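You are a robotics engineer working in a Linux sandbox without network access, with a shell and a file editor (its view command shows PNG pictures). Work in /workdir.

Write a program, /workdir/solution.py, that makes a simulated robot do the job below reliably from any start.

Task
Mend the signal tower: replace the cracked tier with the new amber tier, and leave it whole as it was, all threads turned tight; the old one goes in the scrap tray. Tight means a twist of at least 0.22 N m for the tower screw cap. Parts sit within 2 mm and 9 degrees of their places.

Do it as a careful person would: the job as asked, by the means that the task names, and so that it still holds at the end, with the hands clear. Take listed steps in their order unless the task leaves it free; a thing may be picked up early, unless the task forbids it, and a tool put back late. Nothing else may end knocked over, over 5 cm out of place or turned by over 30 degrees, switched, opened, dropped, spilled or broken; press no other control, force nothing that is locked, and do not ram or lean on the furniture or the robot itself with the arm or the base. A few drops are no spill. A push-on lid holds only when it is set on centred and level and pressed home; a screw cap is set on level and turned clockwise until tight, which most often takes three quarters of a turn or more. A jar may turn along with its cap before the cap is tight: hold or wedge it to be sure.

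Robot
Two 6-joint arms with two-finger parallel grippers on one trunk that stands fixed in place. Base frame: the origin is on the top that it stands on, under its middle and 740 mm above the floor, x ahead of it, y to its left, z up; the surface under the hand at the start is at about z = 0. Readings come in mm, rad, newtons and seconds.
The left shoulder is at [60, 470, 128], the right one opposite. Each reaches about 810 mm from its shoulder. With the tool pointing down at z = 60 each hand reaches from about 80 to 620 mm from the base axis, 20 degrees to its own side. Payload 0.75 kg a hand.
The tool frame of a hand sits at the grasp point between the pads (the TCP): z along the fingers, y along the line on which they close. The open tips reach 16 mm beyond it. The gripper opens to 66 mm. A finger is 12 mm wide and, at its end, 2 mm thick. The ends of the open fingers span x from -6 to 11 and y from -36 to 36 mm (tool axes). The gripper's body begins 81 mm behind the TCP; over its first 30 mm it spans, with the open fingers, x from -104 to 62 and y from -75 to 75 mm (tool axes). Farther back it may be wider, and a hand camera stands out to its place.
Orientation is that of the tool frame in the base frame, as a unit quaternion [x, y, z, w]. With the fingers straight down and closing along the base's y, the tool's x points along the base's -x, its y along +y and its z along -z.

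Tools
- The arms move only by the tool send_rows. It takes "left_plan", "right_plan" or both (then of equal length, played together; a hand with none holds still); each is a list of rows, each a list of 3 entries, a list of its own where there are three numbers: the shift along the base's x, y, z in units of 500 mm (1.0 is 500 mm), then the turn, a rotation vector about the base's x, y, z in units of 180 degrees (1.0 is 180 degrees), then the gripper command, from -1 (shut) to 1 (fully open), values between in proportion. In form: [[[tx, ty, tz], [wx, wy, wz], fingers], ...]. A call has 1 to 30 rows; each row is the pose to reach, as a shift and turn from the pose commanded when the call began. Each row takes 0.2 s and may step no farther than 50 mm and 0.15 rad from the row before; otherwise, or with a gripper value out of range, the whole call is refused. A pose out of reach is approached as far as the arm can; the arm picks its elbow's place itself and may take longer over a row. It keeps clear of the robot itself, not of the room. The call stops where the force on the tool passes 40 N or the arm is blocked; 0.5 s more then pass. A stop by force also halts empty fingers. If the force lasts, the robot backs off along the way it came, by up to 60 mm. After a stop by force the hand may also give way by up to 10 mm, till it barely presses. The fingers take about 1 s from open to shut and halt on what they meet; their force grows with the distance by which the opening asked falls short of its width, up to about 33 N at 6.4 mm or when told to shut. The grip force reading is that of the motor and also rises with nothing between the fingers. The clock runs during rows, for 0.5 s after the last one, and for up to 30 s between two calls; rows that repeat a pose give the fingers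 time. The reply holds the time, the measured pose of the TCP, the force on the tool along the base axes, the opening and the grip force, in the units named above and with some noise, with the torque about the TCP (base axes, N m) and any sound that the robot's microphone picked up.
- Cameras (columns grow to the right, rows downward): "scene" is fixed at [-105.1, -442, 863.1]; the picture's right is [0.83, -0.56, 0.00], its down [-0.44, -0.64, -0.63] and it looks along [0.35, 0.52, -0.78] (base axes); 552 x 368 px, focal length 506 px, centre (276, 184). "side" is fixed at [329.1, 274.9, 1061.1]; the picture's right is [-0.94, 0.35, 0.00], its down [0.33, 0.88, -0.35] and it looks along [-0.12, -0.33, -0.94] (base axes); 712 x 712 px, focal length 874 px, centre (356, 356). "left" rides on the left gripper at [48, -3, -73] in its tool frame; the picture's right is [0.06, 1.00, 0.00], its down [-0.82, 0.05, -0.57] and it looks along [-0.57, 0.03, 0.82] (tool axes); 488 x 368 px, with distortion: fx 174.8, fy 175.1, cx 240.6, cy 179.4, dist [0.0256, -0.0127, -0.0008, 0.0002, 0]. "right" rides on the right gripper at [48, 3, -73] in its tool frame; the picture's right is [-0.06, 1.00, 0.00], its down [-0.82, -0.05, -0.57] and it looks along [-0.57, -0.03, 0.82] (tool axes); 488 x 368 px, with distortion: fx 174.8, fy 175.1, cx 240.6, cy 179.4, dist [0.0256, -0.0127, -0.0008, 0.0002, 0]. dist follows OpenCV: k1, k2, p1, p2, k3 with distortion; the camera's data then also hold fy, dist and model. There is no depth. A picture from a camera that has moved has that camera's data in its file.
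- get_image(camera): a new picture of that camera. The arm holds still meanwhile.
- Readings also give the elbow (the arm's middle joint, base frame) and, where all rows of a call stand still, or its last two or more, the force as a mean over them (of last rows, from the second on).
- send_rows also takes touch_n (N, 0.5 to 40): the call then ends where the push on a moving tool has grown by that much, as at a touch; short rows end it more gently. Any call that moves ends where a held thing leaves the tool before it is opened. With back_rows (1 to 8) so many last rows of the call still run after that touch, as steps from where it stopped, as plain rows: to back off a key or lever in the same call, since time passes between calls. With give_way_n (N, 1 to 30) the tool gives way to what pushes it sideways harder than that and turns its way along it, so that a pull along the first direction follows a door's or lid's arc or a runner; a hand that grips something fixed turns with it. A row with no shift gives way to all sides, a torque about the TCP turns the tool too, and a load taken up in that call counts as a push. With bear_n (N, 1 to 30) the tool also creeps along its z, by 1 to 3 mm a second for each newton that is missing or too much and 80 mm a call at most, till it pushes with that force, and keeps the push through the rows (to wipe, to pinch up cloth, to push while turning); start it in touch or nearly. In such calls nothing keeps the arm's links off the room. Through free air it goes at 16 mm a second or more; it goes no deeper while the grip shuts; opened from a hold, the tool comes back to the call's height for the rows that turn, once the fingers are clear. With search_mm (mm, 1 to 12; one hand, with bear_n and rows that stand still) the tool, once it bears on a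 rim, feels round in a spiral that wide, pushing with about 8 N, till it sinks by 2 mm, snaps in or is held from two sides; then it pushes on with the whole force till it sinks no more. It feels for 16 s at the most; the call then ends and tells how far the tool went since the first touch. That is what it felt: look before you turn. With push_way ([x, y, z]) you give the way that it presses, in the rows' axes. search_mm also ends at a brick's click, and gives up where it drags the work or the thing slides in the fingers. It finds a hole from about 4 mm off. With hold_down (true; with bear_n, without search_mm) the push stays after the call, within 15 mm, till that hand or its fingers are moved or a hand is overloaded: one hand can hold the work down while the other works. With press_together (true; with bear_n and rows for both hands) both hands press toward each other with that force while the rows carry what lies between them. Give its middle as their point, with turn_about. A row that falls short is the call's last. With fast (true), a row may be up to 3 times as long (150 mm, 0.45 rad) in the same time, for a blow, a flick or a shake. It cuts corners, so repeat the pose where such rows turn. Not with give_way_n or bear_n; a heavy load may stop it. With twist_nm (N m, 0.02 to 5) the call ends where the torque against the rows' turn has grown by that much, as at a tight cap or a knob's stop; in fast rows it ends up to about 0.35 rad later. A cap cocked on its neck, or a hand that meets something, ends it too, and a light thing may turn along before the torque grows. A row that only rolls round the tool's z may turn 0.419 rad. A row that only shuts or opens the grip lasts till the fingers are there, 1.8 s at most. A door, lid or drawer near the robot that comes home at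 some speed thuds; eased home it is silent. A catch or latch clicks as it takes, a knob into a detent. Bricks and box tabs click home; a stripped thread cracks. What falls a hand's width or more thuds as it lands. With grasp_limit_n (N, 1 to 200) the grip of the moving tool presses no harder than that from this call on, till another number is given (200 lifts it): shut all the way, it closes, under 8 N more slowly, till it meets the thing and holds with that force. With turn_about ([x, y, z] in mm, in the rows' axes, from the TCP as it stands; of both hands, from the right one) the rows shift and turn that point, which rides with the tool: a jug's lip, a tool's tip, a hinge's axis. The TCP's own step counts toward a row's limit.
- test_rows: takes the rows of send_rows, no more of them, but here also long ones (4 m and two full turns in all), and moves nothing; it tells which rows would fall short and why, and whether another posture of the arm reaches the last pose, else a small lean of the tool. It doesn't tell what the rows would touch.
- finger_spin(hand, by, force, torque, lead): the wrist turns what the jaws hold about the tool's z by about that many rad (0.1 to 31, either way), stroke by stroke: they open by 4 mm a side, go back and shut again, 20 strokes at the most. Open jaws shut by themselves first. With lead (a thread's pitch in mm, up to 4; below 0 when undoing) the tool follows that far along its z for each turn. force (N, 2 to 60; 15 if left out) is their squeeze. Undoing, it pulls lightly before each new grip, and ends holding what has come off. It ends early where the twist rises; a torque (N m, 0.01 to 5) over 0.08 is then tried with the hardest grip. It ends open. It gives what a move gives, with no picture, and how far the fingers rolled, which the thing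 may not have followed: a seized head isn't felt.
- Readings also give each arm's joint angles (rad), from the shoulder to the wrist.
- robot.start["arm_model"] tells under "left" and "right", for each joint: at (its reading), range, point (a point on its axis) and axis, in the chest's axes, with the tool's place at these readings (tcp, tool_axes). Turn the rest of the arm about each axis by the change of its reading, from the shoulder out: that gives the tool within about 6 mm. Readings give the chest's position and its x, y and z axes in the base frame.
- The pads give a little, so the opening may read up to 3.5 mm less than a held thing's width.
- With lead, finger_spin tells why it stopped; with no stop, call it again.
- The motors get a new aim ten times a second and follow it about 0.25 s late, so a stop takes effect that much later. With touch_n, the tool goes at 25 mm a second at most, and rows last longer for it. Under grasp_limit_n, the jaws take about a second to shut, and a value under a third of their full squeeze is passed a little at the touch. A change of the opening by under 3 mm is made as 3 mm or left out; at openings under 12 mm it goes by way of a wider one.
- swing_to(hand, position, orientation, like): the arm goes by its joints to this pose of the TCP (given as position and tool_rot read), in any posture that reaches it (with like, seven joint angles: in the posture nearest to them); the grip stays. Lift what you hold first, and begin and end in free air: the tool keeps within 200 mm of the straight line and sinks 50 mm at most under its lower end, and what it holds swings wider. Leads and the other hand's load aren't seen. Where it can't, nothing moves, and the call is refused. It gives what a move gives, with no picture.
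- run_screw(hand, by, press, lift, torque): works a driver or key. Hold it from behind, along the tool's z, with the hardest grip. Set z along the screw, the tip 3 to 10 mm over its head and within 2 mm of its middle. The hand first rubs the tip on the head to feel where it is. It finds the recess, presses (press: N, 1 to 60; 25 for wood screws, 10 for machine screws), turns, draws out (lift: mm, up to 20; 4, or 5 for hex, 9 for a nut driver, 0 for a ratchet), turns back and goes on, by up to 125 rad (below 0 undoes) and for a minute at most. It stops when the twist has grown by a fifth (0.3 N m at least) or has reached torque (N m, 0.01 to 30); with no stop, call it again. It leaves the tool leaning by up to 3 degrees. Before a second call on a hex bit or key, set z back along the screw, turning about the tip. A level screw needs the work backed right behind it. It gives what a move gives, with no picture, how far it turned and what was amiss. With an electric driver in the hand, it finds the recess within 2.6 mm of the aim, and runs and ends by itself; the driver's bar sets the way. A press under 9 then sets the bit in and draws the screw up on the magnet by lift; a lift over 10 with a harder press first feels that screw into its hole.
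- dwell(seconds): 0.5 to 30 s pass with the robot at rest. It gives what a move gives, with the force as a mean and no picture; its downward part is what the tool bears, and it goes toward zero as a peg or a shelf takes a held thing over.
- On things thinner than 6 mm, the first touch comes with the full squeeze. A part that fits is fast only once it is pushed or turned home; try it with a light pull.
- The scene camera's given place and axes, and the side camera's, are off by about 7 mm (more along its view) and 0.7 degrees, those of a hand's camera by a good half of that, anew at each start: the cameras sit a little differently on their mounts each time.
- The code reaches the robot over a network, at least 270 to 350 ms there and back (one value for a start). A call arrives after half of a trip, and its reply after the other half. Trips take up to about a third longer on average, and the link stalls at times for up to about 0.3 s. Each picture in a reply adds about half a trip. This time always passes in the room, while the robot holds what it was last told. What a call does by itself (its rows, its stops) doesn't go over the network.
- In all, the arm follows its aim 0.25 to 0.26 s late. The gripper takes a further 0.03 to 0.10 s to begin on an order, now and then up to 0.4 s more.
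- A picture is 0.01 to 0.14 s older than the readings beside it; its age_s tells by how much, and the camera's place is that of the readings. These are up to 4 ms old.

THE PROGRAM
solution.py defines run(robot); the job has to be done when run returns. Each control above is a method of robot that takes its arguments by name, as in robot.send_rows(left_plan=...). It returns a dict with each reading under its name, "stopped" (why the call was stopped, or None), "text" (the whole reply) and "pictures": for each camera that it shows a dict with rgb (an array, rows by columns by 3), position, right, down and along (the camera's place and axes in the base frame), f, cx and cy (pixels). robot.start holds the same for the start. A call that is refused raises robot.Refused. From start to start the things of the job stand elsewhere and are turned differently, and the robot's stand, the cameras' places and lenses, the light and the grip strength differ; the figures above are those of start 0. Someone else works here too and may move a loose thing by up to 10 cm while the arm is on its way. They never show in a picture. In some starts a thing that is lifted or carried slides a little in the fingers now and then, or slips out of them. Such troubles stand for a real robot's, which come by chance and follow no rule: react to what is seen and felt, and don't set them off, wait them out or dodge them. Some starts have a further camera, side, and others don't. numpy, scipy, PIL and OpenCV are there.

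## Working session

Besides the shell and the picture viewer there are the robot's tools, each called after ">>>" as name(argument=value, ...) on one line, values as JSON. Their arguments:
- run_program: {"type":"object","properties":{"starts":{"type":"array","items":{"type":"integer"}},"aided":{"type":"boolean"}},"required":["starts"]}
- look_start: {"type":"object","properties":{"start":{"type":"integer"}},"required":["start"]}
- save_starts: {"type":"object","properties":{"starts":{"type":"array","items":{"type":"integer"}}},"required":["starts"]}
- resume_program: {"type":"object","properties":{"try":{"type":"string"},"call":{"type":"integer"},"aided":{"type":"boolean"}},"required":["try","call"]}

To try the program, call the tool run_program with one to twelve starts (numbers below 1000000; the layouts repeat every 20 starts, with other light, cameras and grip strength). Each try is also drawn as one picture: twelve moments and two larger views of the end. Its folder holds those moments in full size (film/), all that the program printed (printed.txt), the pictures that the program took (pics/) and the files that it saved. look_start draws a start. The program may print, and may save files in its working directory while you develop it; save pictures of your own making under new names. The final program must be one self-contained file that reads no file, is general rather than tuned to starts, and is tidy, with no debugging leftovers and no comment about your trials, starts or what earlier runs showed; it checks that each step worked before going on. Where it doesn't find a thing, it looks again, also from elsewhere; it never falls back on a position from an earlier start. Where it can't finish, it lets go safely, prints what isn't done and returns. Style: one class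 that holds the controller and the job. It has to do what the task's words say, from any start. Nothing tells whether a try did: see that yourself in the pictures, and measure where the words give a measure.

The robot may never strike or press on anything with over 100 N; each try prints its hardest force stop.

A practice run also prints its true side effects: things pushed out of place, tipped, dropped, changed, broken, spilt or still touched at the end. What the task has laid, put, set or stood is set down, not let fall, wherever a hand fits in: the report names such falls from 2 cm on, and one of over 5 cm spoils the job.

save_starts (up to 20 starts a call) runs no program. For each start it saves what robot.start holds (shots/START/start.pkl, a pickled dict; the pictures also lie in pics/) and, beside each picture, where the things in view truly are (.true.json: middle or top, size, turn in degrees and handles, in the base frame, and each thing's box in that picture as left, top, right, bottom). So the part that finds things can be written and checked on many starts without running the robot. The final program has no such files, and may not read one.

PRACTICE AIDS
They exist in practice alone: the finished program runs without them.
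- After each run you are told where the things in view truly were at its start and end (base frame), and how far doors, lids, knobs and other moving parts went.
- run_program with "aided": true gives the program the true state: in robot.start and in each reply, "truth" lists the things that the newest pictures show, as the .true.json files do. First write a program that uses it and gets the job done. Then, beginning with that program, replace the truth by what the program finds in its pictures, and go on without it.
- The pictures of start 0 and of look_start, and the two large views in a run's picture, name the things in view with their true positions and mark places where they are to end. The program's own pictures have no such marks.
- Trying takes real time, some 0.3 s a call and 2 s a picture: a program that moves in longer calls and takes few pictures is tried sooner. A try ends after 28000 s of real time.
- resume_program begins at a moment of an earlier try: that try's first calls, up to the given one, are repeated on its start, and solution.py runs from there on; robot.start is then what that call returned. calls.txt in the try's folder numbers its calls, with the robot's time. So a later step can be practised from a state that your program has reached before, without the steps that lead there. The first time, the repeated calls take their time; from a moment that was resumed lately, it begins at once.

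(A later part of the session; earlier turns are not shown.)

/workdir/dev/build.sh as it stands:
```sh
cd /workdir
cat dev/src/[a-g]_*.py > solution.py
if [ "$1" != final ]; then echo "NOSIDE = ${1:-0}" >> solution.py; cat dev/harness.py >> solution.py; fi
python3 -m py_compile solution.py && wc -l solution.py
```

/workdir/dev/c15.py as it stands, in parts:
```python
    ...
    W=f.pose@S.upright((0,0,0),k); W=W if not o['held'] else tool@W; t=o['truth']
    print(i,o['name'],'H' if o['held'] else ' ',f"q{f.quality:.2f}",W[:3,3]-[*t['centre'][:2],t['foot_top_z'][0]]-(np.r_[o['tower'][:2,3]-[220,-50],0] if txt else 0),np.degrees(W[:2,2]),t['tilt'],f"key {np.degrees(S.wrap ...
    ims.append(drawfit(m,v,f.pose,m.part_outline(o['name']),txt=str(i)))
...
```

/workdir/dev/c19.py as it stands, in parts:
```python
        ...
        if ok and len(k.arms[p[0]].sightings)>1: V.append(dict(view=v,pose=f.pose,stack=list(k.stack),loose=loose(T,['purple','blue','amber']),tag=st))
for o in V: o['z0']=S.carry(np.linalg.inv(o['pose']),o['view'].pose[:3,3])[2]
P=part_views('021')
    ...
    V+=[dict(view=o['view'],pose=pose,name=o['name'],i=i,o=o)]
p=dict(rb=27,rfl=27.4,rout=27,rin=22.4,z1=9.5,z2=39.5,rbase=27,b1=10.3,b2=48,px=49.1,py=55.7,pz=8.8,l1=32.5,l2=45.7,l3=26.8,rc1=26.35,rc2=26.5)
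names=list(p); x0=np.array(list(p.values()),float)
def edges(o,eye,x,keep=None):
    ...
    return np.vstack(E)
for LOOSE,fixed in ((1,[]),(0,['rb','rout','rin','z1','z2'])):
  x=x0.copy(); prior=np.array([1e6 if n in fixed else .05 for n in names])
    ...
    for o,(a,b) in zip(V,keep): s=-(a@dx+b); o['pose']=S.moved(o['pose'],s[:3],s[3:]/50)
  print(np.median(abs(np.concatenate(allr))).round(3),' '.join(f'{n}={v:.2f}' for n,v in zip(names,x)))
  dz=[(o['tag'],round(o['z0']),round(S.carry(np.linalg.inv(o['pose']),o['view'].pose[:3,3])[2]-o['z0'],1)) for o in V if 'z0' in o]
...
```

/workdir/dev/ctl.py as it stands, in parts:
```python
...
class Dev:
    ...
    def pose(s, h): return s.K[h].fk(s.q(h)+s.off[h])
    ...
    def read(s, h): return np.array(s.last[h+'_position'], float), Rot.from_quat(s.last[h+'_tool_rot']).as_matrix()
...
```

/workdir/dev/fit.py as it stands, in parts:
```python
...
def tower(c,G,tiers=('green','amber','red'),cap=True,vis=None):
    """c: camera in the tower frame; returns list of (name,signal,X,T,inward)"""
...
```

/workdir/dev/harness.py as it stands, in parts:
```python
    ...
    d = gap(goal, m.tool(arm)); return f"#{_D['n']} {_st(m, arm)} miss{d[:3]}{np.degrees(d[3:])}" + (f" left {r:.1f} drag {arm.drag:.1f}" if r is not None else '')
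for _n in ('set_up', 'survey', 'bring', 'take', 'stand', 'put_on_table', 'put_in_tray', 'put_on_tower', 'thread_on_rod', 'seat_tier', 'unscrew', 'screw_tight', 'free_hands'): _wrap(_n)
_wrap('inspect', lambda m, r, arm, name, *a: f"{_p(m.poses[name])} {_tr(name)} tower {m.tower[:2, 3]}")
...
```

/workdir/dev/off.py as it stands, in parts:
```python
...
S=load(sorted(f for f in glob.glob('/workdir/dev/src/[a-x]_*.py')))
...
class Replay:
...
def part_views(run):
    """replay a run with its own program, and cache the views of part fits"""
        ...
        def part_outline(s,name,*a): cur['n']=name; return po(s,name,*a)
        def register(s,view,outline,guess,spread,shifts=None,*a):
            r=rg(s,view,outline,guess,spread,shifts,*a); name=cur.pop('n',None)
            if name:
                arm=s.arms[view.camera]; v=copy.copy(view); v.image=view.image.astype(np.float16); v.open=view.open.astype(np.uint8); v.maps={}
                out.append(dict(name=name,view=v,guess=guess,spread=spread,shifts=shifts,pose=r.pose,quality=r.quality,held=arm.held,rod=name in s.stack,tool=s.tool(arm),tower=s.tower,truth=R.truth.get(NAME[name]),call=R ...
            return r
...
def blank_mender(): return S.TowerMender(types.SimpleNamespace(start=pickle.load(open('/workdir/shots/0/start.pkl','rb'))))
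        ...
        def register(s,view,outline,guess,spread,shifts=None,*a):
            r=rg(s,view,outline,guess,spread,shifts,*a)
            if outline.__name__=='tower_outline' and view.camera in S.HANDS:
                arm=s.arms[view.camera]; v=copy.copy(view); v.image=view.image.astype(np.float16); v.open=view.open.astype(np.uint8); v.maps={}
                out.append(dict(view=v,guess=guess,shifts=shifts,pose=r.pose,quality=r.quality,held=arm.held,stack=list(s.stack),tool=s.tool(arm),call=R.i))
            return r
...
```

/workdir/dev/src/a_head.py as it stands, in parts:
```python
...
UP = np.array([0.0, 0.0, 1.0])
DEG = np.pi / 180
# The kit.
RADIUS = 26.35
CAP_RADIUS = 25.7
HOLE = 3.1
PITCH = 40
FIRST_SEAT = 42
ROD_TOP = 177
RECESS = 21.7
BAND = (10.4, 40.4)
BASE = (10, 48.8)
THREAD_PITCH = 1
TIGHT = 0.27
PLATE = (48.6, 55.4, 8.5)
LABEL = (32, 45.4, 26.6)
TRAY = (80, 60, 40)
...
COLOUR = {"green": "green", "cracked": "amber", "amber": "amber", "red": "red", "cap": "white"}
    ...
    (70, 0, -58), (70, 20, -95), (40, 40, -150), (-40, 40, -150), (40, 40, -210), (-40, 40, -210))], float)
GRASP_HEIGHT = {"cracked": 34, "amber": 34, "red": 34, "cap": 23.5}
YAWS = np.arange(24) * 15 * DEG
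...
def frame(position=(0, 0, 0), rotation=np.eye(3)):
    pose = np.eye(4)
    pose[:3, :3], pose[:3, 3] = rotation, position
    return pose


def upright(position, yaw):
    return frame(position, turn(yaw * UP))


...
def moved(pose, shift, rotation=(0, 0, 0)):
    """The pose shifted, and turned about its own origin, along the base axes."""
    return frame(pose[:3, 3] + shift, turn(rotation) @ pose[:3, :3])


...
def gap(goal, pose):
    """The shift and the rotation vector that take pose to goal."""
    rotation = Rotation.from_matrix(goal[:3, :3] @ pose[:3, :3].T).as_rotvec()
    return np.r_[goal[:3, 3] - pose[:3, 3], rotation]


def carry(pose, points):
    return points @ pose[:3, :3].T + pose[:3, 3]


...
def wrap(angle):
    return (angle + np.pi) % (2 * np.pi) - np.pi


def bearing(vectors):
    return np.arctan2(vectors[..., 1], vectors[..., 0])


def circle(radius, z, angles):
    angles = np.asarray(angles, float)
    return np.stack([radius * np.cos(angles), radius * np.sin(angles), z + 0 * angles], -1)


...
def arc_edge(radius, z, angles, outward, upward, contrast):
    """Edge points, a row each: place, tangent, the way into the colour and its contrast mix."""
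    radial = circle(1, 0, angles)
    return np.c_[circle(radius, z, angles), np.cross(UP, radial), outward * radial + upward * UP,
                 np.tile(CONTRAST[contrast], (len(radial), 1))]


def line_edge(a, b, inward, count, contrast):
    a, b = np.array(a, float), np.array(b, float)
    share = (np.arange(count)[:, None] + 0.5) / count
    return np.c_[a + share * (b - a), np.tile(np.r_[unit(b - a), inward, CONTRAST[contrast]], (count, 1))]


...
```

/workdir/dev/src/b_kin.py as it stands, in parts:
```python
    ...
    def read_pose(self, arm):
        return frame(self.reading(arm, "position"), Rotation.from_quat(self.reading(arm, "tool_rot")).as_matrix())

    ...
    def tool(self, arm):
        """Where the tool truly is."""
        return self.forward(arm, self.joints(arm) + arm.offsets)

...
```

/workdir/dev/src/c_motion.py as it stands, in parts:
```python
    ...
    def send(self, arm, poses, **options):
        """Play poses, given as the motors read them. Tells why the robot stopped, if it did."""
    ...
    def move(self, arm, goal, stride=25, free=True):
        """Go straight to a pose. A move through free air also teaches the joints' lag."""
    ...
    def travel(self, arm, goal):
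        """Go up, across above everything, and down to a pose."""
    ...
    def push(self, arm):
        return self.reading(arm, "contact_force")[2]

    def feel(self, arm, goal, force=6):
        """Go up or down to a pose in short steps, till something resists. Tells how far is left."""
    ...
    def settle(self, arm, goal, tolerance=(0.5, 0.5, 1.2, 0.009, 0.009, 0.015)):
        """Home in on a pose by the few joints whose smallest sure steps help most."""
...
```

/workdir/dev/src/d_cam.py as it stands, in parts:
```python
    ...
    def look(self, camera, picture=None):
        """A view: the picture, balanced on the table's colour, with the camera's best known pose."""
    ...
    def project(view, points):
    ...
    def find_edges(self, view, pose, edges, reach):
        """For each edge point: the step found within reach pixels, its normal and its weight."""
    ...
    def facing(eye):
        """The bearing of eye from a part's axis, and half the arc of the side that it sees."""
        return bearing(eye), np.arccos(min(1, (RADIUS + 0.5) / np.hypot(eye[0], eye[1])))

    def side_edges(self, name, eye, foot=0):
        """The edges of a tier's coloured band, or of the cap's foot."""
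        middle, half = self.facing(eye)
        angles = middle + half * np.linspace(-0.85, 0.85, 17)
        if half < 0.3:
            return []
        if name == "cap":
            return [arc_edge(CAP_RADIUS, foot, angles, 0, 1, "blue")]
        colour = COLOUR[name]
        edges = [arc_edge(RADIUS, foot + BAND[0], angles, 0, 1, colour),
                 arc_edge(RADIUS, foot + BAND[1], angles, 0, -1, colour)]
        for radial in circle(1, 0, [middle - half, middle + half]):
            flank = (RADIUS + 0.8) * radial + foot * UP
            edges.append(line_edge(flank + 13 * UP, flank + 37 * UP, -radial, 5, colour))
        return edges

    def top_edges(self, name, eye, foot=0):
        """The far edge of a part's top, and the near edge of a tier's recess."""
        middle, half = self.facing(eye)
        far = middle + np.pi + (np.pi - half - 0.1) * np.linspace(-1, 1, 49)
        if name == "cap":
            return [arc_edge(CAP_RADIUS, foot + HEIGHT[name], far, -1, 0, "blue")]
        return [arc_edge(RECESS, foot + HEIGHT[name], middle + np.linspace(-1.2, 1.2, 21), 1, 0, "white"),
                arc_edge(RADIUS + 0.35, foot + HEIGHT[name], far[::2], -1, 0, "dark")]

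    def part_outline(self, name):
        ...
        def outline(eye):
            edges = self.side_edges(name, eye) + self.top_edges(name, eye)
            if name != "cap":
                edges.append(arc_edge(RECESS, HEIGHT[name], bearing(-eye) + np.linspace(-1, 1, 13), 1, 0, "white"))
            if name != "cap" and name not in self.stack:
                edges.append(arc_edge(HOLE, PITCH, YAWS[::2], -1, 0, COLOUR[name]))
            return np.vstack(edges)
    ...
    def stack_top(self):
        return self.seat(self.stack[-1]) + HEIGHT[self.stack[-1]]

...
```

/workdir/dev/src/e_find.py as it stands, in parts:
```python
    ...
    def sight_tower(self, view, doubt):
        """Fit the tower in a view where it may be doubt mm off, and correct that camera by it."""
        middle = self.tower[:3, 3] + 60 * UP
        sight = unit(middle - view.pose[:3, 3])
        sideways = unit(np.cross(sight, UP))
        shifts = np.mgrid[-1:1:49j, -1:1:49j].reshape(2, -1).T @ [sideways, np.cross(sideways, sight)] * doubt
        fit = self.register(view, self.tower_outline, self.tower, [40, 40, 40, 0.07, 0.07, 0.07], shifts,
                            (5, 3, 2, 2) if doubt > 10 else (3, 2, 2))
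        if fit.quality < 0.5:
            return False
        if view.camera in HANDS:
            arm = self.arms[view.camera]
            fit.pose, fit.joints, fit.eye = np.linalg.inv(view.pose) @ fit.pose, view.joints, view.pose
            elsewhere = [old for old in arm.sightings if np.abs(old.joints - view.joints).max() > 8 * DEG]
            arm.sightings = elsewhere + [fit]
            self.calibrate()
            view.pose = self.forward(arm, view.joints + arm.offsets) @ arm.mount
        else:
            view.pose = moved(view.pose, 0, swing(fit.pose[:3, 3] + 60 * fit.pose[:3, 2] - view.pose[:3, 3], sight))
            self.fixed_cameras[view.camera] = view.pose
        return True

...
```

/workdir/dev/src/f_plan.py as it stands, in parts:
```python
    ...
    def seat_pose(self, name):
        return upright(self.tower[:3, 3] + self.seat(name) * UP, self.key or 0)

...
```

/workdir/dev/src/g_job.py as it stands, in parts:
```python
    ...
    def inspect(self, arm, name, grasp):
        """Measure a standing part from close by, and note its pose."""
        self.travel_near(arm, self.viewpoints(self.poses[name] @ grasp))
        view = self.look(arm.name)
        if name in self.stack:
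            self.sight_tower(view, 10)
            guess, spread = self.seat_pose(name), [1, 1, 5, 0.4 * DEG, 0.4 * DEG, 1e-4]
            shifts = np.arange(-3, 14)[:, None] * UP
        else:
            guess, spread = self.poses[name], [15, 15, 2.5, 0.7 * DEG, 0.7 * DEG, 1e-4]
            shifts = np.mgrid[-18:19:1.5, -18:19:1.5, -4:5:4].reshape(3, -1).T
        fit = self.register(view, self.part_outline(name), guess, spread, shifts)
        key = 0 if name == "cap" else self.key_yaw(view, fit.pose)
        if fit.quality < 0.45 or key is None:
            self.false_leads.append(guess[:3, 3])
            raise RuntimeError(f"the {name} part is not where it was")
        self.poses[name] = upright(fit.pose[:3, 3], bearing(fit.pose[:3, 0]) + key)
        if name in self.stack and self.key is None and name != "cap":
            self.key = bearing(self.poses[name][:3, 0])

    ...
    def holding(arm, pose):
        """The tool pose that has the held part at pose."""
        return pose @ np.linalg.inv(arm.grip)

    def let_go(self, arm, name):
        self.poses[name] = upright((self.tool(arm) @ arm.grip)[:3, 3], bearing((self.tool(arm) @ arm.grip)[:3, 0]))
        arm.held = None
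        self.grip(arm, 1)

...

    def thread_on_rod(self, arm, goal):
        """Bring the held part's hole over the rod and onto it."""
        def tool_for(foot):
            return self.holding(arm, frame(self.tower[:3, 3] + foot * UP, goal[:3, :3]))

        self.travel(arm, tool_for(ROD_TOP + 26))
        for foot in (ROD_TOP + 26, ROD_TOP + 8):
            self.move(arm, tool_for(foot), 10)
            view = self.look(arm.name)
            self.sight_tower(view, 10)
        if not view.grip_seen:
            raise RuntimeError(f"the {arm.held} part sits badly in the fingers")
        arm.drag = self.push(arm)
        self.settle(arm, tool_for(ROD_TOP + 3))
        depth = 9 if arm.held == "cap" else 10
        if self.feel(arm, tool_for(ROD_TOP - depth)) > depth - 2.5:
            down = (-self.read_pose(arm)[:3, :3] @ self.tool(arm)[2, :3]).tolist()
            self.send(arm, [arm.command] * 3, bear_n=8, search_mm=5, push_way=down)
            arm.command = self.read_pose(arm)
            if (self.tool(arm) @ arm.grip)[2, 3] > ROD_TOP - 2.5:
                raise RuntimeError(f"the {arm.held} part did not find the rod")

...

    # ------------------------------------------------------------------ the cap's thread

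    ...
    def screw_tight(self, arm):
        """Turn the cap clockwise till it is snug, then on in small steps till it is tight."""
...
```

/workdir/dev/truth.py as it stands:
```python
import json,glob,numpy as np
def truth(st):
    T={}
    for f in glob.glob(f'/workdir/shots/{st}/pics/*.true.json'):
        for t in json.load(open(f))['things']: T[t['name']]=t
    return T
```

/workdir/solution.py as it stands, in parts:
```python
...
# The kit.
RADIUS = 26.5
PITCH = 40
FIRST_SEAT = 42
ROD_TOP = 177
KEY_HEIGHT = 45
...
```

View /workdir/dev/a.png

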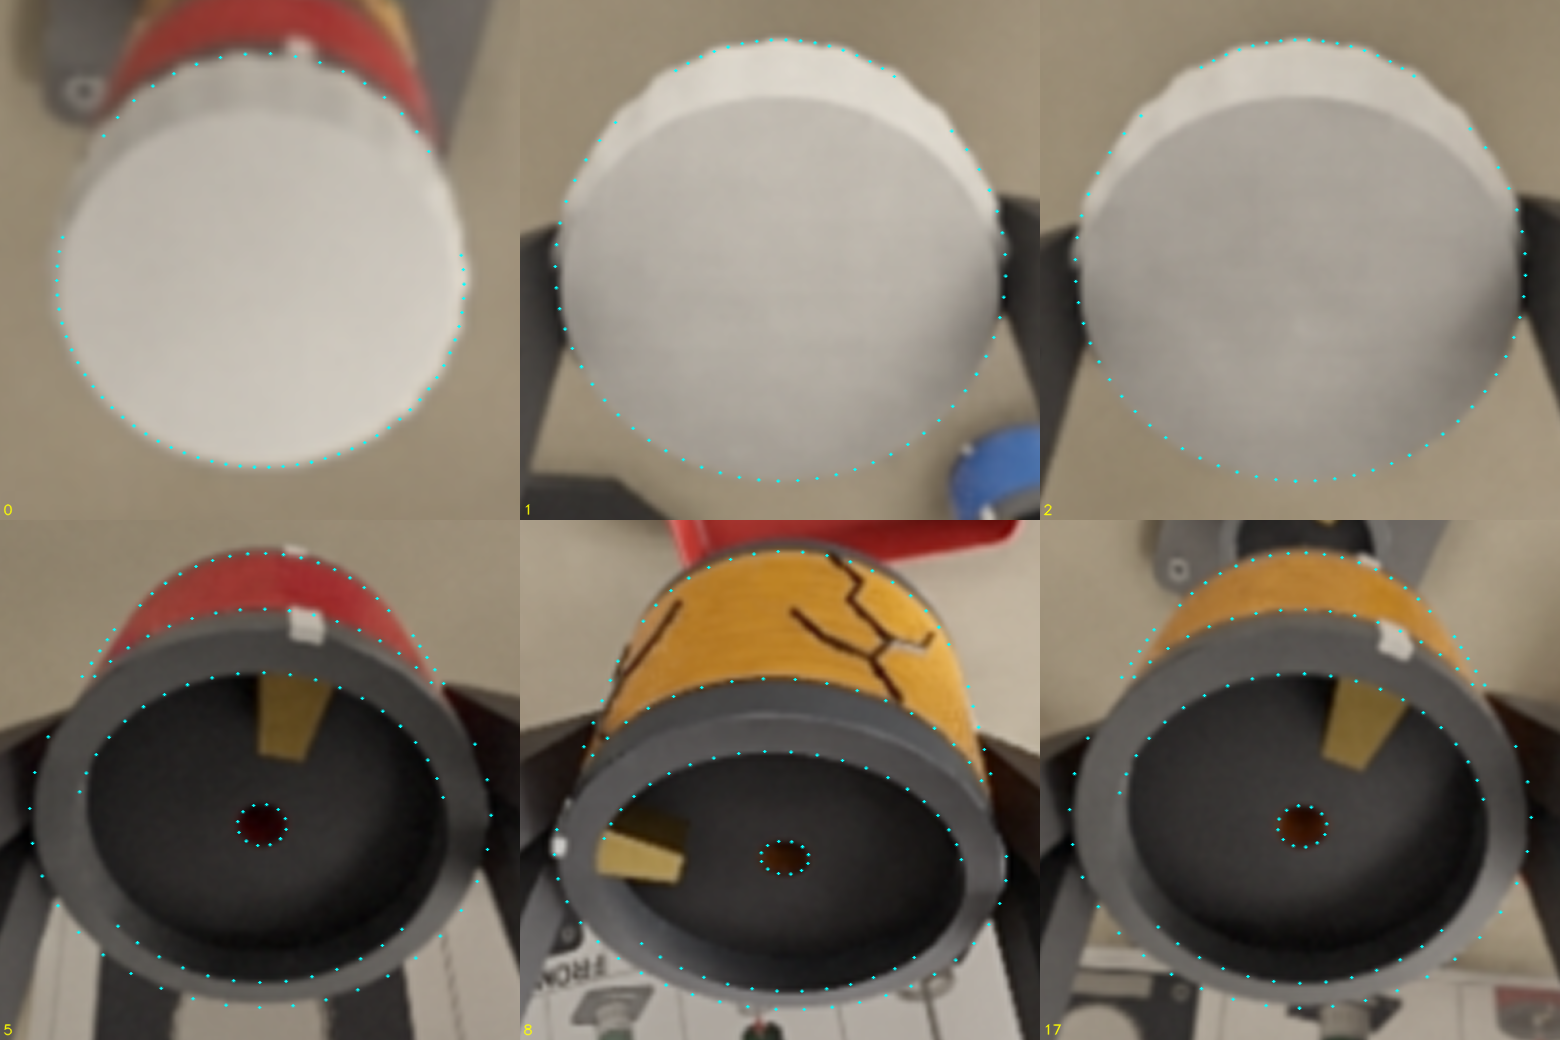

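```bash
cd /workdir; cat > dev/c20.py <<'E'
from off import *
from scipy.optimize import least_squares
P=part_views('021'); m=blank_mender()
def run(ids,p,edges,free,tiltprior=0):
    names=list(p); x=np.array(list(p.values()),float); free=[names.index(f) for f in free]; poses=[]
    for i in ids:
        o=P[i]; m.stack=[o['name']]*o['rod']
        if o['held']: o['view'].open[:]=1
        poses.append(m.register(o['view'],m.part_outline(o['name']),o['guess'],np.array(o['spread'])*[1,1,1,1,.3 if tiltprior else 1,1],o['shifts']).pose)
    for reach in (3,2,2,2):
        data=[]
        for i,T in zip(ids,poses):
            v=P[i]['view']; eye=S.carry(np.linalg.inv(T),v.pose[:3,3]); data.append((eye,)+m.find_edges(v,T,edges(P[i],eye,*x),reach))
        def f(y):
            q=x.copy(); q[free]=y[:len(free)]; out=[]
            for k,(i,T) in enumerate(zip(ids,poses)):
                s=y[len(free)+5*k:][:5]; eye,found,nrm,w,seen=data[k]; T2=S.moved(T,s[:3],np.r_[s[3:]/50,0])
                u=m.project(P[i]['view'],S.carry(T2,edges(P[i],eye,*q)[:,:3])); out.append(((u-found)*nrm).sum(1)*w); out+=[T2[:2,2]*20*tiltprior]*10
            return np.concatenate(out)
        r=least_squares(f,np.r_[x[free],np.zeros(5*len(ids))],loss='cauchy',f_scale=reach/6,max_nfev=12)
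        x[free]=r.x[:len(free)]; poses=[S.moved(T,s[:3],np.r_[s[3:]/50,0]) for T,s in zip(poses,r.x[len(free):].reshape(-1,5))]
    print(' '.join(f'{n}={v:.2f}' for n,v in zip(names,x)),np.median(abs(r.fun[r.fun!=0])).round(3))
    print([(i,float(((T if not P[i]['held'] else P[i]['tool']@T)[2,3]-P[i]['truth']['foot_top_z'][0]).round(1)),np.degrees((T if not P[i]['held'] else P[i]['tool']@T)[:2,2]).round(1).tolist()) for i,T in zip(ids,poses)])
def tier(o,eye,rb,z1,z2,rin,rout,zf,rh,rfl,rin2):
    middle,half=m.facing(eye); ang=middle+half*np.linspace(-.85,.85,17); col=S.COLOUR[o['name']]
    E=[S.arc_edge(rb,z1,ang,0,1,col),S.arc_edge(rb,z2,ang,0,-1,col)]+[S.line_edge(rfl*r+13*S.UP,rfl*r+37*S.UP,-r,5,col) for r in S.circle(1,0,[middle-half,middle+half])]
    E+=[S.arc_edge(rin,46,middle+np.linspace(-1.2,1.2,21),1,0,'white'),S.arc_edge(rin2,46,middle+np.pi+np.linspace(-1,1,13),1,0,'white'),S.arc_edge(rout,46,middle+np.pi+(np.pi-half-.1)*np.linspace(-1,1,25),-1,0,'dark')]
    if not o['rod']: E.append(S.arc_edge(rh,zf,S.YAWS[::2],-1,0,col))
    return np.vstack(E)
def cap(o,eye,r1,r2):
    middle,half=m.facing(eye); return np.vstack([S.arc_edge(r1,0,middle+half*np.linspace(-.85,.85,17),0,1,'blue'),S.arc_edge(r2,18,middle+np.pi+(np.pi-half-.1)*np.linspace(-1,1,49),-1,0,'blue')])
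p=dict(rb=26.5,z1=10,z2=40,rin=22,rout=26.5,zf=40,rh=3.1,rfl=27,rin2=22)
fr=['z1','z2','rin','rout','zf','rh','rfl','rin2']
run([5,6,12,13,17,18,22],p,tier,fr); run([8,9],p,tier,fr); run([3,4,10,11,14,15,16,19],p,tier,fr); run([7],p,tier,fr)
run([1,2],dict(r1=26.3,r2=25.5),cap,['r1'],1); run([0],dict(r1=26.3,r2=25.5),cap,['r1'],1)
E
python3 dev/c20.py
```

```text
rb=26.50 z1=9.26 z2=39.14 rin=22.13 rout=26.36 zf=39.62 rh=3.26 rfl=26.82 rin2=22.14 0.091
[(5, 5.5, [0.7, 0.7]), (6, 5.7, [-0.1, -0.2]), (12, 4.7, [0.1, -0.6]), (13, 4.4, [0.8, -0.7]), (17, 3.6, [-0.2, 0.3]), (18, 4.5, [0.3, 0.1]), (22, 4.3, [0.1, 0.2])]
rb=26.50 z1=9.65 z2=39.18 rin=22.21 rout=26.02 zf=39.54 rh=3.17 rfl=26.76 rin2=21.86 0.095
[(8, 3.9, [-0.9, 0.6]), (9, 4.5, [1.8, -1.3])]
rb=26.50 z1=9.01 z2=38.99 rin=22.17 rout=26.71 zf=39.75 rh=3.13 rfl=27.38 rin2=22.34 0.086
[(3, 3.7, [-0.3, -0.2]), (4, 3.1, [-0.2, -0.2]), (10, 3.7, [-0.6, -0.1]), (11, 3.5, [-0.6, 0.0]), (14, 3.2, [-0.1, -0.2]), (15, 3.5, [0.2, 0.1]), (16, 4.0, [0.4, 0.0]), (19, 4.3, [0.2, 0.1])]
rb=26.50 z1=9.72 z2=39.53 rin=22.11 rout=26.55 zf=-567852.30 rh=-615139.54 rfl=26.77 rin2=22.19 0.06
[(7, 5.1, [-0.3, 0.1])]
r1=26.79 r2=25.50 0.071
[(1, 1.5, [-0.4, -0.4]), (2, 1.0, [-0.0, -0.7])]
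r1=25.66 r2=25.50 0.081
[(0, 4.2, [0.0, 0.2])]
```

```bash
cd /workdir; python3 - <<'E'
s=open('dev/c19.py').read()
s=s.replace("rb=27,rfl=27.4,rout=27,rin=22.4,z1=9.5,z2=39.5,rbase=27","rb=26.5,rfl=27.1,rout=26.5,rin=22.1,z1=9.5,z2=39.4,rbase=26.5")
s=s.replace("((1,[]),(0,['rb','rout','rin','z1','z2']))","((1,['rb','rout','rin','z1','z2','rfl']),)")
s=s.replace("for o in V: o['z0']=S.carry(np.linalg.inv(o['pose']),o['view'].pose[:3,3])[2]","V=[o for o in V if o['view'].pose[2,3]<368 or o['view'].pose[2,2]<-.75]\nfor o in V: o['z0']=S.carry(np.linalg.inv(o['pose']),o['view'].pose[:3,3])[2]").replace("dz[:30]","dz[:20]").replace("dz[30:]","dz[20:]")
open('dev/c19.py','w').write(s)
E
python3 dev/c19.py
```

```text
0.228 rb=26.50 rfl=27.10 rout=26.50 rin=22.10 z1=9.50 z2=39.40 rbase=26.33 b1=8.96 b2=47.95 px=48.78 py=55.61 pz=7.79 l1=32.02 l2=45.56 l3=26.64 rc1=26.54 rc2=24.72
13:375:-4.6 15:344:-3.2 19:367:-4.2 21:345:-3.6 28:322:-3.9 97:282:-1.6 99:291:-0.9 128:233:-2.8 168:300:-1.1 170:276:-1.8 194:230:-3.2 204:244:-2.7 206:253:-3.4 217:312:1.4 219:301:-6.1 248:251:-4.6 100:376:-1.6 100:344:-1.1 100:374:-1.3 100:348:-1.6
collected [-1.95 -1.5  -1.2 ]
[(0, 5.6), (1, 3.8), (2, 3.0), (6, 5.5), (8, 3.4), (9, 4.0), (10, 4.2), (12, 4.6), (13, 4.3)]
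```

```bash
cd /workdir; python3 - <<'E'
def sub(p,*pairs):
    s=open(p).read()
    for a,b in pairs:
        assert s.count(a)==1,(p,a,s.count(a))
        s=s.replace(a,b)
    open(p,'w').write(s)
open('dev/sub.py','w').write('''def sub(p,*pairs):
    p='/workdir/dev/src/'+p if '/' not in p else p
    s=open(p).read()
    for a,b in pairs:
        assert s.count(a)==1,(p,a,s.count(a))
        s=s.replace(a,b)
    open(p,'w').write(s)
def between(p,a,b,new):
    p='/workdir/dev/src/'+p if '/' not in p else p
    s=open(p).read(); i=s.index(a); j=s.index(b,i+1) if b else len(s)
    open(p,'w').write(s[:i]+new+s[j:])
''')
E
PYTHONPATH=dev python3 - <<'E'
from sub import *
sub('a_head.py',('RADIUS = 26.35\nCAP_RADIUS = 25.7\nHOLE = 3.1\n','RADIUS = 26.5\nCAP_TOP = 24.9\nHOLE = 3.2\n'),
 ('RECESS = 21.7\nBAND = (10.4, 40.4)\nBASE = (10, 48.8)\n','RECESS = 22.1\nBAND = (9.5, 39.4)\nBASE = (9.3, 48)\n'),
 ('(48.6, 55.4, 8.5)','(48.7, 55.5, 8)'),('(32, 45.4, 26.6)','(32, 45.5, 26.6)'),('"cap": 23.5','"cap": 23'))
sub('d_cam.py',('arc_edge(CAP_RADIUS, foot, angles','arc_edge(RADIUS, foot, angles'),('arc_edge(CAP_RADIUS, foot + H','arc_edge(CAP_TOP, foot + H'),
 ('(RADIUS + 0.8) * radial','(RADIUS + 0.5) * radial'),('arc_edge(RADIUS + 0.35, foot','arc_edge(RADIUS, foot'),('arc_edge(HOLE, PITCH,','arc_edge(HOLE, BAND[1],'))
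sub('e_find.py',('''            fit.pose, fit.joints, fit.eye = np.linalg.inv(view.pose) @ fit.pose, view.joints, view.pose
''','''            depth = 0.012 * (self.tower[:3, 3] + self.stack_top() * UP - view.pose[:3, 3])
            fit.covariance[:3, :3] += np.outer(depth, depth)
            fit.pose, fit.joints, fit.eye = np.linalg.inv(view.pose) @ fit.pose, view.joints, view.pose
'''))
sub('f_plan.py',('''        return upright(self.tower[:3, 3] + self.seat(name) * UP, self.key or 0)''','''        return self.tower @ upright(self.seat(name) * UP, self.key or 0)'''))
sub('g_job.py',('''            self.key = bearing(self.poses[name][:3, 0])''','''            self.key = wrap(bearing(self.poses[name][:3, 0]) - bearing(self.tower[:3, 0]))'''))
between('g_job.py','    def thread_on_rod','    # ------------------------------------------------------------------ the cap','''    def foot(self, arm):
        """The height of the held part's foot."""
        return (self.tool(arm) @ arm.grip)[2, 3]

    def sight_both(self, arm):
        """Measure the held part and the tower in one picture."""
        view = self.look(arm.name)
        if not view.grip_seen:
            raise RuntimeError(f"the {arm.held} part sits badly in the fingers")
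        self.sight_tower(view, 10)

    def thread_on_rod(self, arm, goal):
        """Bring the held part's hole over the rod and onto it."""
        def tool_for(foot):
            return self.holding(arm, frame(self.tower[:3, 3] + foot * UP, goal[:3, :3]))

        self.travel(arm, tool_for(ROD_TOP + 26))
        self.sight_both(arm)
        self.move(arm, tool_for(ROD_TOP + 10), 10)
        arm.drag = self.push(arm)
        self.sight_both(arm)
        self.settle(arm, tool_for(ROD_TOP + 5))
        entered = ROD_TOP - (3 if arm.held == "cap" else 8)
        for search in (False, True):
            if search:
                down = (-self.read_pose(arm)[:3, :3] @ self.tool(arm)[2, :3]).tolist()
                self.send(arm, [arm.command] * 3, bear_n=8, search_mm=5, push_way=down)
                arm.command = self.read_pose(arm)
            if self.feel(arm, tool_for(ROD_TOP - 12)) > 2:
                self.sight_both(arm)
            if self.foot(arm) < entered:
                return
        raise RuntimeError(f"the {arm.held} part did not find the rod")

    def put_on_tower(self, arm, goal):
        """Put the held part on the rod and home, and check that it sits."""
        name = arm.held
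        self.thread_on_rod(arm, goal)
        if name == "cap":
            self.screw_tight(arm)
        else:
            seat = frame(self.seat_pose(name)[:3, 3], goal[:3, :3])
            self.move(arm, self.holding(arm, moved(seat, 14 * UP)), 6, free=False)
            arm.drag = min(self.push(arm), arm.drag + 4)
            self.feel(arm, self.holding(arm, moved(seat, -8 * UP)))
        self.let_go(arm, name)
        self.stack.append(name)
        self.inspect(arm, name, np.linalg.inv(arm.grip))
        miss = gap(self.poses[name], self.seat_pose(name))
        if abs(miss[2]) > 2.5 or (name != "cap" and abs(miss[5]) > 4 * DEG):
            raise RuntimeError(f"the {name} part does not sit home")

''')
E
sed -i "s/'thread_on_rod', 'seat_tier', /'thread_on_rod', /" dev/harness.py; bash dev/build.sh 1
```

```text
1427 solution.py
```

>>> run_program(starts=[0], aided=true)

```text
start 0: the program ran to its end; ended at 618 s after 322 calls; force stops 0; side effects: none; picture: runs/022_start0/film.png
truly, at the start (base frame, mm): green tier middle [220.0, -50.0, 65.0], turned -90.0 degrees; amber tier middle [101.0, -24.0, 23.0], turned 144.0 degrees; red tier middle [220.0, -50.0, 145.0], turned -90.0 degrees; tower screw cap middle [220.0, -50.0, 177.0], turned -90.0 degrees; cracked tier middle [220.0, -50.0, 105.0], turned -90.0 degrees; scrap top [270.0, 190.0, 4.0], turned -87.0 degrees; scrap tray middle [270.0, 190.0, 20.0], turned -87.0 degrees; purple tier middle [330.0, -275.0, 23.0], turned -20.0 degrees; signal tower leaflet middle [551.0, 72.0, 133.0], turned -74.0 degrees; blue tier middle [260.0, -350.0, 23.0], turned -120.0 degrees
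truly, at the end (base frame, mm): green tier middle [220.0, -50.0, 65.0], turned -90.0 degrees; amber tier middle [220.0, -50.0, 105.0], turned -89.0 degrees; red tier middle [220.0, -50.0, 145.0], turned -90.0 degrees; tower screw cap middle [220.0, -50.0, 177.0], turned -170.0 degrees; cracked tier middle [279.0, 188.0, 27.0], turned -22.0 degrees; scrap top [270.0, 190.0, 4.0], turned -87.0 degrees; blue tier middle [260.0, -350.0, 23.0], turned -120.0 degrees; purple tier middle [330.0, -275.0, 23.0], turned -20.0 degrees; scrap tray middle [270.0, 190.0, 20.0], turned -87.0 degrees
The tower is mended, its cap is tight and the cracked tier is in the scrap tray.
calls 322 t 617.6 cpu 24
```

```bash
cd /workdir; cat > dev/brief.sh <<'E'
# brief.sh run [from-pattern]
f=$(ls -d /workdir/runs/$1*)/out.txt
awk -v p="$2" 'p==""||$0~p{on=1} on' $f | grep -v -E '^ +(move|key_yaw|find_tray|search_table) |> survey|> (take|stand|put_on_tower)' | sed -E 's/^ +//; s/\[ +/[/g; s/ +\]/]/g; s/ +/ /g; s/register/reg/; s/<lamb|outli/part/' | cut -c1-${3:-170}
E
bash dev/brief.sh 022 | grep -E '^(inspect|check_held|> bring)' ; bash dev/brief.sh 022 "bring cap tower"
```

```text
> bring cap table #26 t43
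inspect [219.1 -46.2 168.5] yaw-179.1 tilt0.0 TRUE [220.0, -50.0] z168.0 key-180 tilt0 tower [219.4 -46.]
check_held True grip [-1.7 1.1 24.9] -> [379.2 -79.3 130.9] yaw-179.4 tilt0.8 TRUE [380.0, -85.0] z130.0 key82 tilt1
check_held True grip [-1.6 1.1 24.8] -> [379.3 -81.4 41.9] yaw-179.2 tilt0.9 TRUE [379.0, -87.0] z40.0 key83 tilt1
> bring red table #92 t191
inspect [219.6 -46.5 123.] yaw-179.3 tilt0.0 TRUE [220.0, -50.0] z122.0 key-180 tilt0 tower [220.1 -46.4]
check_held True grip [1.1 1.5 33.7] -> [159.4 -200.9 127.] yaw-176.8 tilt0.1 TRUE [157.0, -203.0] z127.0 key-177 tilt0
check_held True grip [1.1 1.5 33.7] -> [161. -198.8 44.6] yaw-179.9 tilt0.3 TRUE [158.0, -201.0] z44.0 key-180 tilt0
> bring cracked tray #120 t238
inspect [218.6 -45.5 83.] yaw178.2 tilt0.0 TRUE [220.0, -50.0] z82.0 key-180 tilt0 tower [218.7 -46.2]
check_held True grip [6. 0.4 32.1] -> [243.7 194.3 264.9] yaw-114.6 tilt0.5 TRUE [249.0, 190.0] z264.0 key-113 tilt0
check_held True grip [5.8 0.5 32.2] -> [272.7 191.1 50.] yaw-113.7 tilt0.6 TRUE [278.0, 187.0] z49.0 key-112 tilt1
> bring amber tower #146 t288
inspect [103.5 -24.5 0.8] yaw53.8 tilt0.0 TRUE [101.0, -24.0] z0.0 key54 tilt0 tower [220.5 -45.7]
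inspect [103.2 -24.7 0.7] yaw53.6 tilt0.0 TRUE [101.0, -24.0] z0.0 key54 tilt0 tower [220.5 -45.7]
check_held True grip [7.7 1.4 33.1] -> [221.3 -45.9 200.3] yaw-179.4 tilt0.3 TRUE [221.0, -50.0] z199.0 key-179 tilt0
check_held True grip [7.7 1.3 33.] -> [219.5 -45. 188.7] yaw-179.1 tilt0.6 TRUE [219.0, -49.0] z188.0 key-179 tilt0
inspect [219.5 -45. 83.1] yaw-179.1 tilt0.0 TRUE [220.0, -49.0] z82.0 key-179 tilt0 tower [220.1 -45.5]
> bring red tower #184 t358
inspect [159.8 -201.1 0.4] yaw-179.1 tilt0.0 TRUE [158.0, -201.0] z0.0 key-180 tilt0 tower [219.3 -47.]
check_held True grip [-2.2 1.4 38.5] -> [219.8 -46.2 199.] yaw-179.9 tilt1.0 TRUE [221.0, -49.0] z203.0 key-180 tilt0
check_held True grip [-1.9 1.1 33.8] -> [220. -46.4 185.4] yaw-178.2 tilt0.8 TRUE [221.0, -49.0] z184.0 key-179 tilt1
inspect [219.5 -46.5 122.8] yaw-179.3 tilt0.0 TRUE [220.0, -50.0] z122.0 key-180 tilt0 tower [219.9 -46.5]
> bring cap tower #235 t438
inspect [381.7 -79.7 0.5] yaw-179.3 tilt0.0 TRUE [381.0, -84.0] z0.0 key83 tilt0 tower [219.8 -47.2]
check_held True grip [0.4 1.6 22.3] -> [217.7 -45.8 202.8] yaw-164.1 tilt0.9 TRUE [218.0, -48.0] z203.0 key98 tilt0
check_held True grip [0.2 1.3 22.1] -> [219.8 -46.7 186.5] yaw-163.8 tilt0.1 TRUE [220.0, -50.0] z187.0 key98 tilt1
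check_held True grip [0.4 1.3 22.3] -> [220. -47.5 170.5] yaw-164.3 tilt0.5 TRUE [220.0, -50.0] z171.0 key97 tilt0
inspect [218.8 -48.2 168.5] yaw-179.2 tilt0.0 TRUE [220.0, -50.0] z168.0 key100 tilt0 tower [218.8 -47.6]
> bring cap tower #235 t438
reg f46 left tower q0.87 d[-0.5 -2.1 -0.4] [-0.2 0.1 -0.7]
reg f47 right tower q0.78 d[2.1 3. -1.7] [-1.2 -0.1 -0.1]
locate cap table [376. -80. 0.] yaw-179.3 tilt0.0 TRUE [381.0, -84.0] z0.0 key83 tilt0
plan cap right -> tower [219.8 -47.2 168.] yaw-164.0 tilt0.0 from [376. -80. 23.] yaw-180.0 tilt0.0
> inspect right cap #241 t446
reg f48 right part q0.86 d[5.7 0.3 0.5] [0.3 0.4 -0.]
inspect [381.7 -79.7 0.5] yaw-179.3 tilt0.0 TRUE [381.0, -84.0] z0.0 key83 tilt0 tower [219.8 -47.2]
settle #249 r [381.7 -79.6 22.8] h-51 l0.4 s0.849 F[0. 2.2 -0.2] Tz0.05 w65.9 miss[-0. -0.1 0.6][0.2 0.4 0.2]
grip #250 -1 r [381.3 -80. 22.8] h-51 l0.4 s0.850 F[-2.6 -3.9 0.5] Tz0.00 w52.2
> thread_on_rod right #251 t469
reg f49 right part q0.92 d[0.7 1.2 -0.] [-0.1 0.7 0.]
check_held True grip [0.4 1.6 22.3] -> [217.7 -45.8 202.8] yaw-164.1 tilt0.9 TRUE [218.0, -48.0] z203.0 key98 tilt0
reg f50 right tower q0.77 d[-0.9 0.1 -2.] [-0. 0.1 -0.]
reg f51 right part q0.95 d[-0.2 -0.3 -0.2] [-0.1 0.1 0.]
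check_held True grip [0.2 1.3 22.1] -> [219.8 -46.7 186.5] yaw-163.8 tilt0.1 TRUE [220.0, -50.0] z187.0 key98 tilt1
reg f52 right tower q0.74 d[0.4 -0.1 -1.9] [-0.1 -0.1 -0.1]
settle #257 r [219.8 -47.4 202.9] h-55 l1.0 s0.872 F[2.9 7.6 3.6] Tz0.04 w52.2 miss[-0. -0.4 1.2][-0.1 -0.1 0.1]
feel #264 r [220.2 -48.6 192.9] h-55 l1.2 s0.862 F[3.6 8.8 9.9] Tz-0.06 w52.2 miss[-0.4 0.7 -5.7][-0.1 0.1 0.2] left 5.7 drag 3.7
reg f53 right part q0.95 d[0.2 0. 0.2] [-0.2 0.5 0.]
check_held True grip [0.4 1.3 22.3] -> [220. -47.5 170.5] yaw-164.3 tilt0.5 TRUE [220.0, -50.0] z171.0 key97 tilt0
reg f54 right tower q0.77 d[0.3 -0.3 -1.2] [0.1 0.1 0.2]
> screw_tight right #265 t487
# 266 send_rows {'twist_nm': 0.15} None | right joints allow a turn about the tool's z of: [0.349, -5.585]
roll #266 -95 r [219. -48.5 192.1] h-149 l1.1 s0.860 F[1.9 2.8 -1.5] Tz0.03 w52.2
grip #267 1 r [218.7 -48.2 192.1] h-150 l1.4 s0.860 F[1.5 4.6 2.5] Tz0.01 w65.9
roll #269 300 r [218.5 -48.8 191.3] h149 l1.4 s0.859 F[-1.7 -2.9 -1.9] Tz0.00 w65.9
settle #277 r [218.7 -47.3 194.3] h150 l0.4 s0.865 F[0.8 0.6 -1.2] Tz-0.01 w65.9 miss[0.5 0.3 -0.6][0. -0.4 0.1]
grip #278 -1 r [220. -47.8 194.] h150 l0.2 s0.865 F[3. 5.7 2.7] Tz0.01 w52.2
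# 279 send_rows {'twist_nm': 0.15} None | right joints allow a turn about the tool's z of: [1.396, -4.538]
# 280 send_rows {'twist_nm': 0.15} None | right joints allow a turn about the tool's z of: [0.349, -5.585]
roll #280 -300 r [219.3 -47.3 193.8] h-150 l0.4 s0.865 F[0.2 0.3 -1.2] Tz0.05 w52.2
grip #281 1 r [219.1 -47.3 193.7] h-150 l0.5 s0.865 F[3.4 7.5 3.2] Tz-0.02 w65.9
roll #283 300 r [219. -47.6 193.8] h150 l0.3 s0.865 F[-0.6 -2.7 -1.8] Tz-0.02 w65.9
settle #286 r [219.1 -46.9 192.3] h150 l0.5 s0.864 F[-2. -6. -5.5] Tz0.01 w65.9 miss[0.2 -0.2 0.6][-0.2 -0.4 -0.1]
grip #287 -1 r [220.7 -47.2 192.2] h150 l0.2 s0.865 F[0.3 -3. 0.3] Tz0.01 w52.2
# 288 send_rows {'twist_nm': 0.15} None | right joints allow a turn about the tool's z of: [1.396, -4.538]
# 289 send_rows {'twist_nm': 0.15} None | right joints allow a turn about the tool's z of: [0.349, -5.585]
roll #289 -300 r [218.9 -46.8 192.1] h-150 l0.5 s0.864 F[-0.1 -2. -3.7] Tz0.08 w52.2
grip #290 1 r [218.9 -46.6 192.2] h-150 l0.5 s0.863 F[0.5 0.5 -0.4] Tz0.02 w65.9
roll #292 300 r [218.9 -45.6 192.5] h150 l0.6 s0.864 F[1. 2.1 0.7] Tz-0.02 w65.9
settle #294 r [218.8 -47.5 192.6] h150 l0.2 s0.864 F[-1.3 -3.6 -3.4] Tz0.03 w65.9 miss[0.4 0.4 -0.5][0.2 -0.1 -0.3]
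grip #295 -1 r [220.4 -47.5 192.6] h149 l0.2 s0.864 F[-1.3 -8.2 -3.9] Tz0.03 w52.9
# 296 send_rows {'twist_nm': 0.15} None | right joints allow a turn about the tool's z of: [1.396, -4.538]
# 297 send_rows {'twist_nm': 0.15} None | right joints allow a turn about the tool's z of: [0.349, -5.585]
roll #297 -300 r [219.1 -47.2 192.2] h-150 l0.1 s0.863 F[1.8 0.9 0.6] Tz0.10 w52.9
grip #298 1 r [219. -45.8 192.] h-151 l0.4 s0.863 F[2. 1.6 -0.4] Tz0.03 w65.9
roll #300 301 r [219. -45.9 192.1] h150 l0.3 s0.864 F[-1. -0.1 -1.] Tz0.01 w65.9
settle #301 r [219.2 -46.9 191.] h150 l0.3 s0.863 F[2.7 8.1 3.] Tz0.02 w65.9 miss[0. -0.2 0.3][0.1 0.3 -0.1]
grip #302 -1 r [220.3 -47.5 190.9] h150 l0.5 s0.863 F[1. 5.7 0.] Tz-0.01 w52.2
# 303 send_rows {'twist_nm': 0.15} STOP stopped in row 11 (right hand): the torque grew by the amount asked; the commanded pose is now the measured one | right joints all
roll #303 -300 r [220.3 -49.2 190.8] h68 l0.7 s0.862 F[-0.5 0.2 0.9] Tz-0.24 w52.2
grip #304 1 r [220.1 -49.1 190.7] h69 l0.7 s0.862 F[-1.2 -1. -1.4] Tz0.00 w65.9
roll #305 -9 r [220.6 -49.3 190.7] h60 l0.8 s0.862 F[0.6 0.8 0.] Tz0.01 w65.9
settle #311 r [219.5 -47.3 191.3] h61 l0.1 s0.862 F[4.4 12.1 3.3] Tz0.00 w65.9 miss[-0.3 0.2 -0.3][-0. 0.1 -0.4]
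grip #312 -1 r [218.6 -47.8 191.1] h60 l0.1 s0.862 F[5.3 13.9 4.8] Tz0.00 w52.5
roll #313 -3 r [218.6 -47.8 191.] h58 l0.2 s0.862 F[5. 10. 0.3] Tz0.24 w52.5
roll #314 -3 r [218.6 -47.8 191.1] h56 l0.1 s0.861 F[5.2 11.6 1.7] Tz0.28 w52.5
roll #315 -3 r [218.6 -47.8 191.] h53 l0.2 s0.862 F[4.5 9.5 -0.1] Tz0.36 w52.5
grip #316 1 r [219.1 -47.5 191.] h52 l0.4 s0.862 F[3.8 11.9 3.5] Tz0.02 w65.9
> inspect right cap #316 t608
reg f55 right tower q0.78 d[-0.3 -1.1 0.2] [0. -0.1 -0.3]
reg f56 right part q0.83 d[-0. -0.5 0.5] [-0. -0.1 0.]
inspect [218.8 -48.2 168.5] yaw-179.2 tilt0.0 TRUE [220.0, -50.0] z168.0 key100 tilt0 tower [218.8 -47.6]
> free_hands #319 t611
grip #320 1 r [231.5 -68.1 255.1] h57 l0.7 s0.897 F[5.6 12.7 6.3] Tz-0.04 w65.9
```

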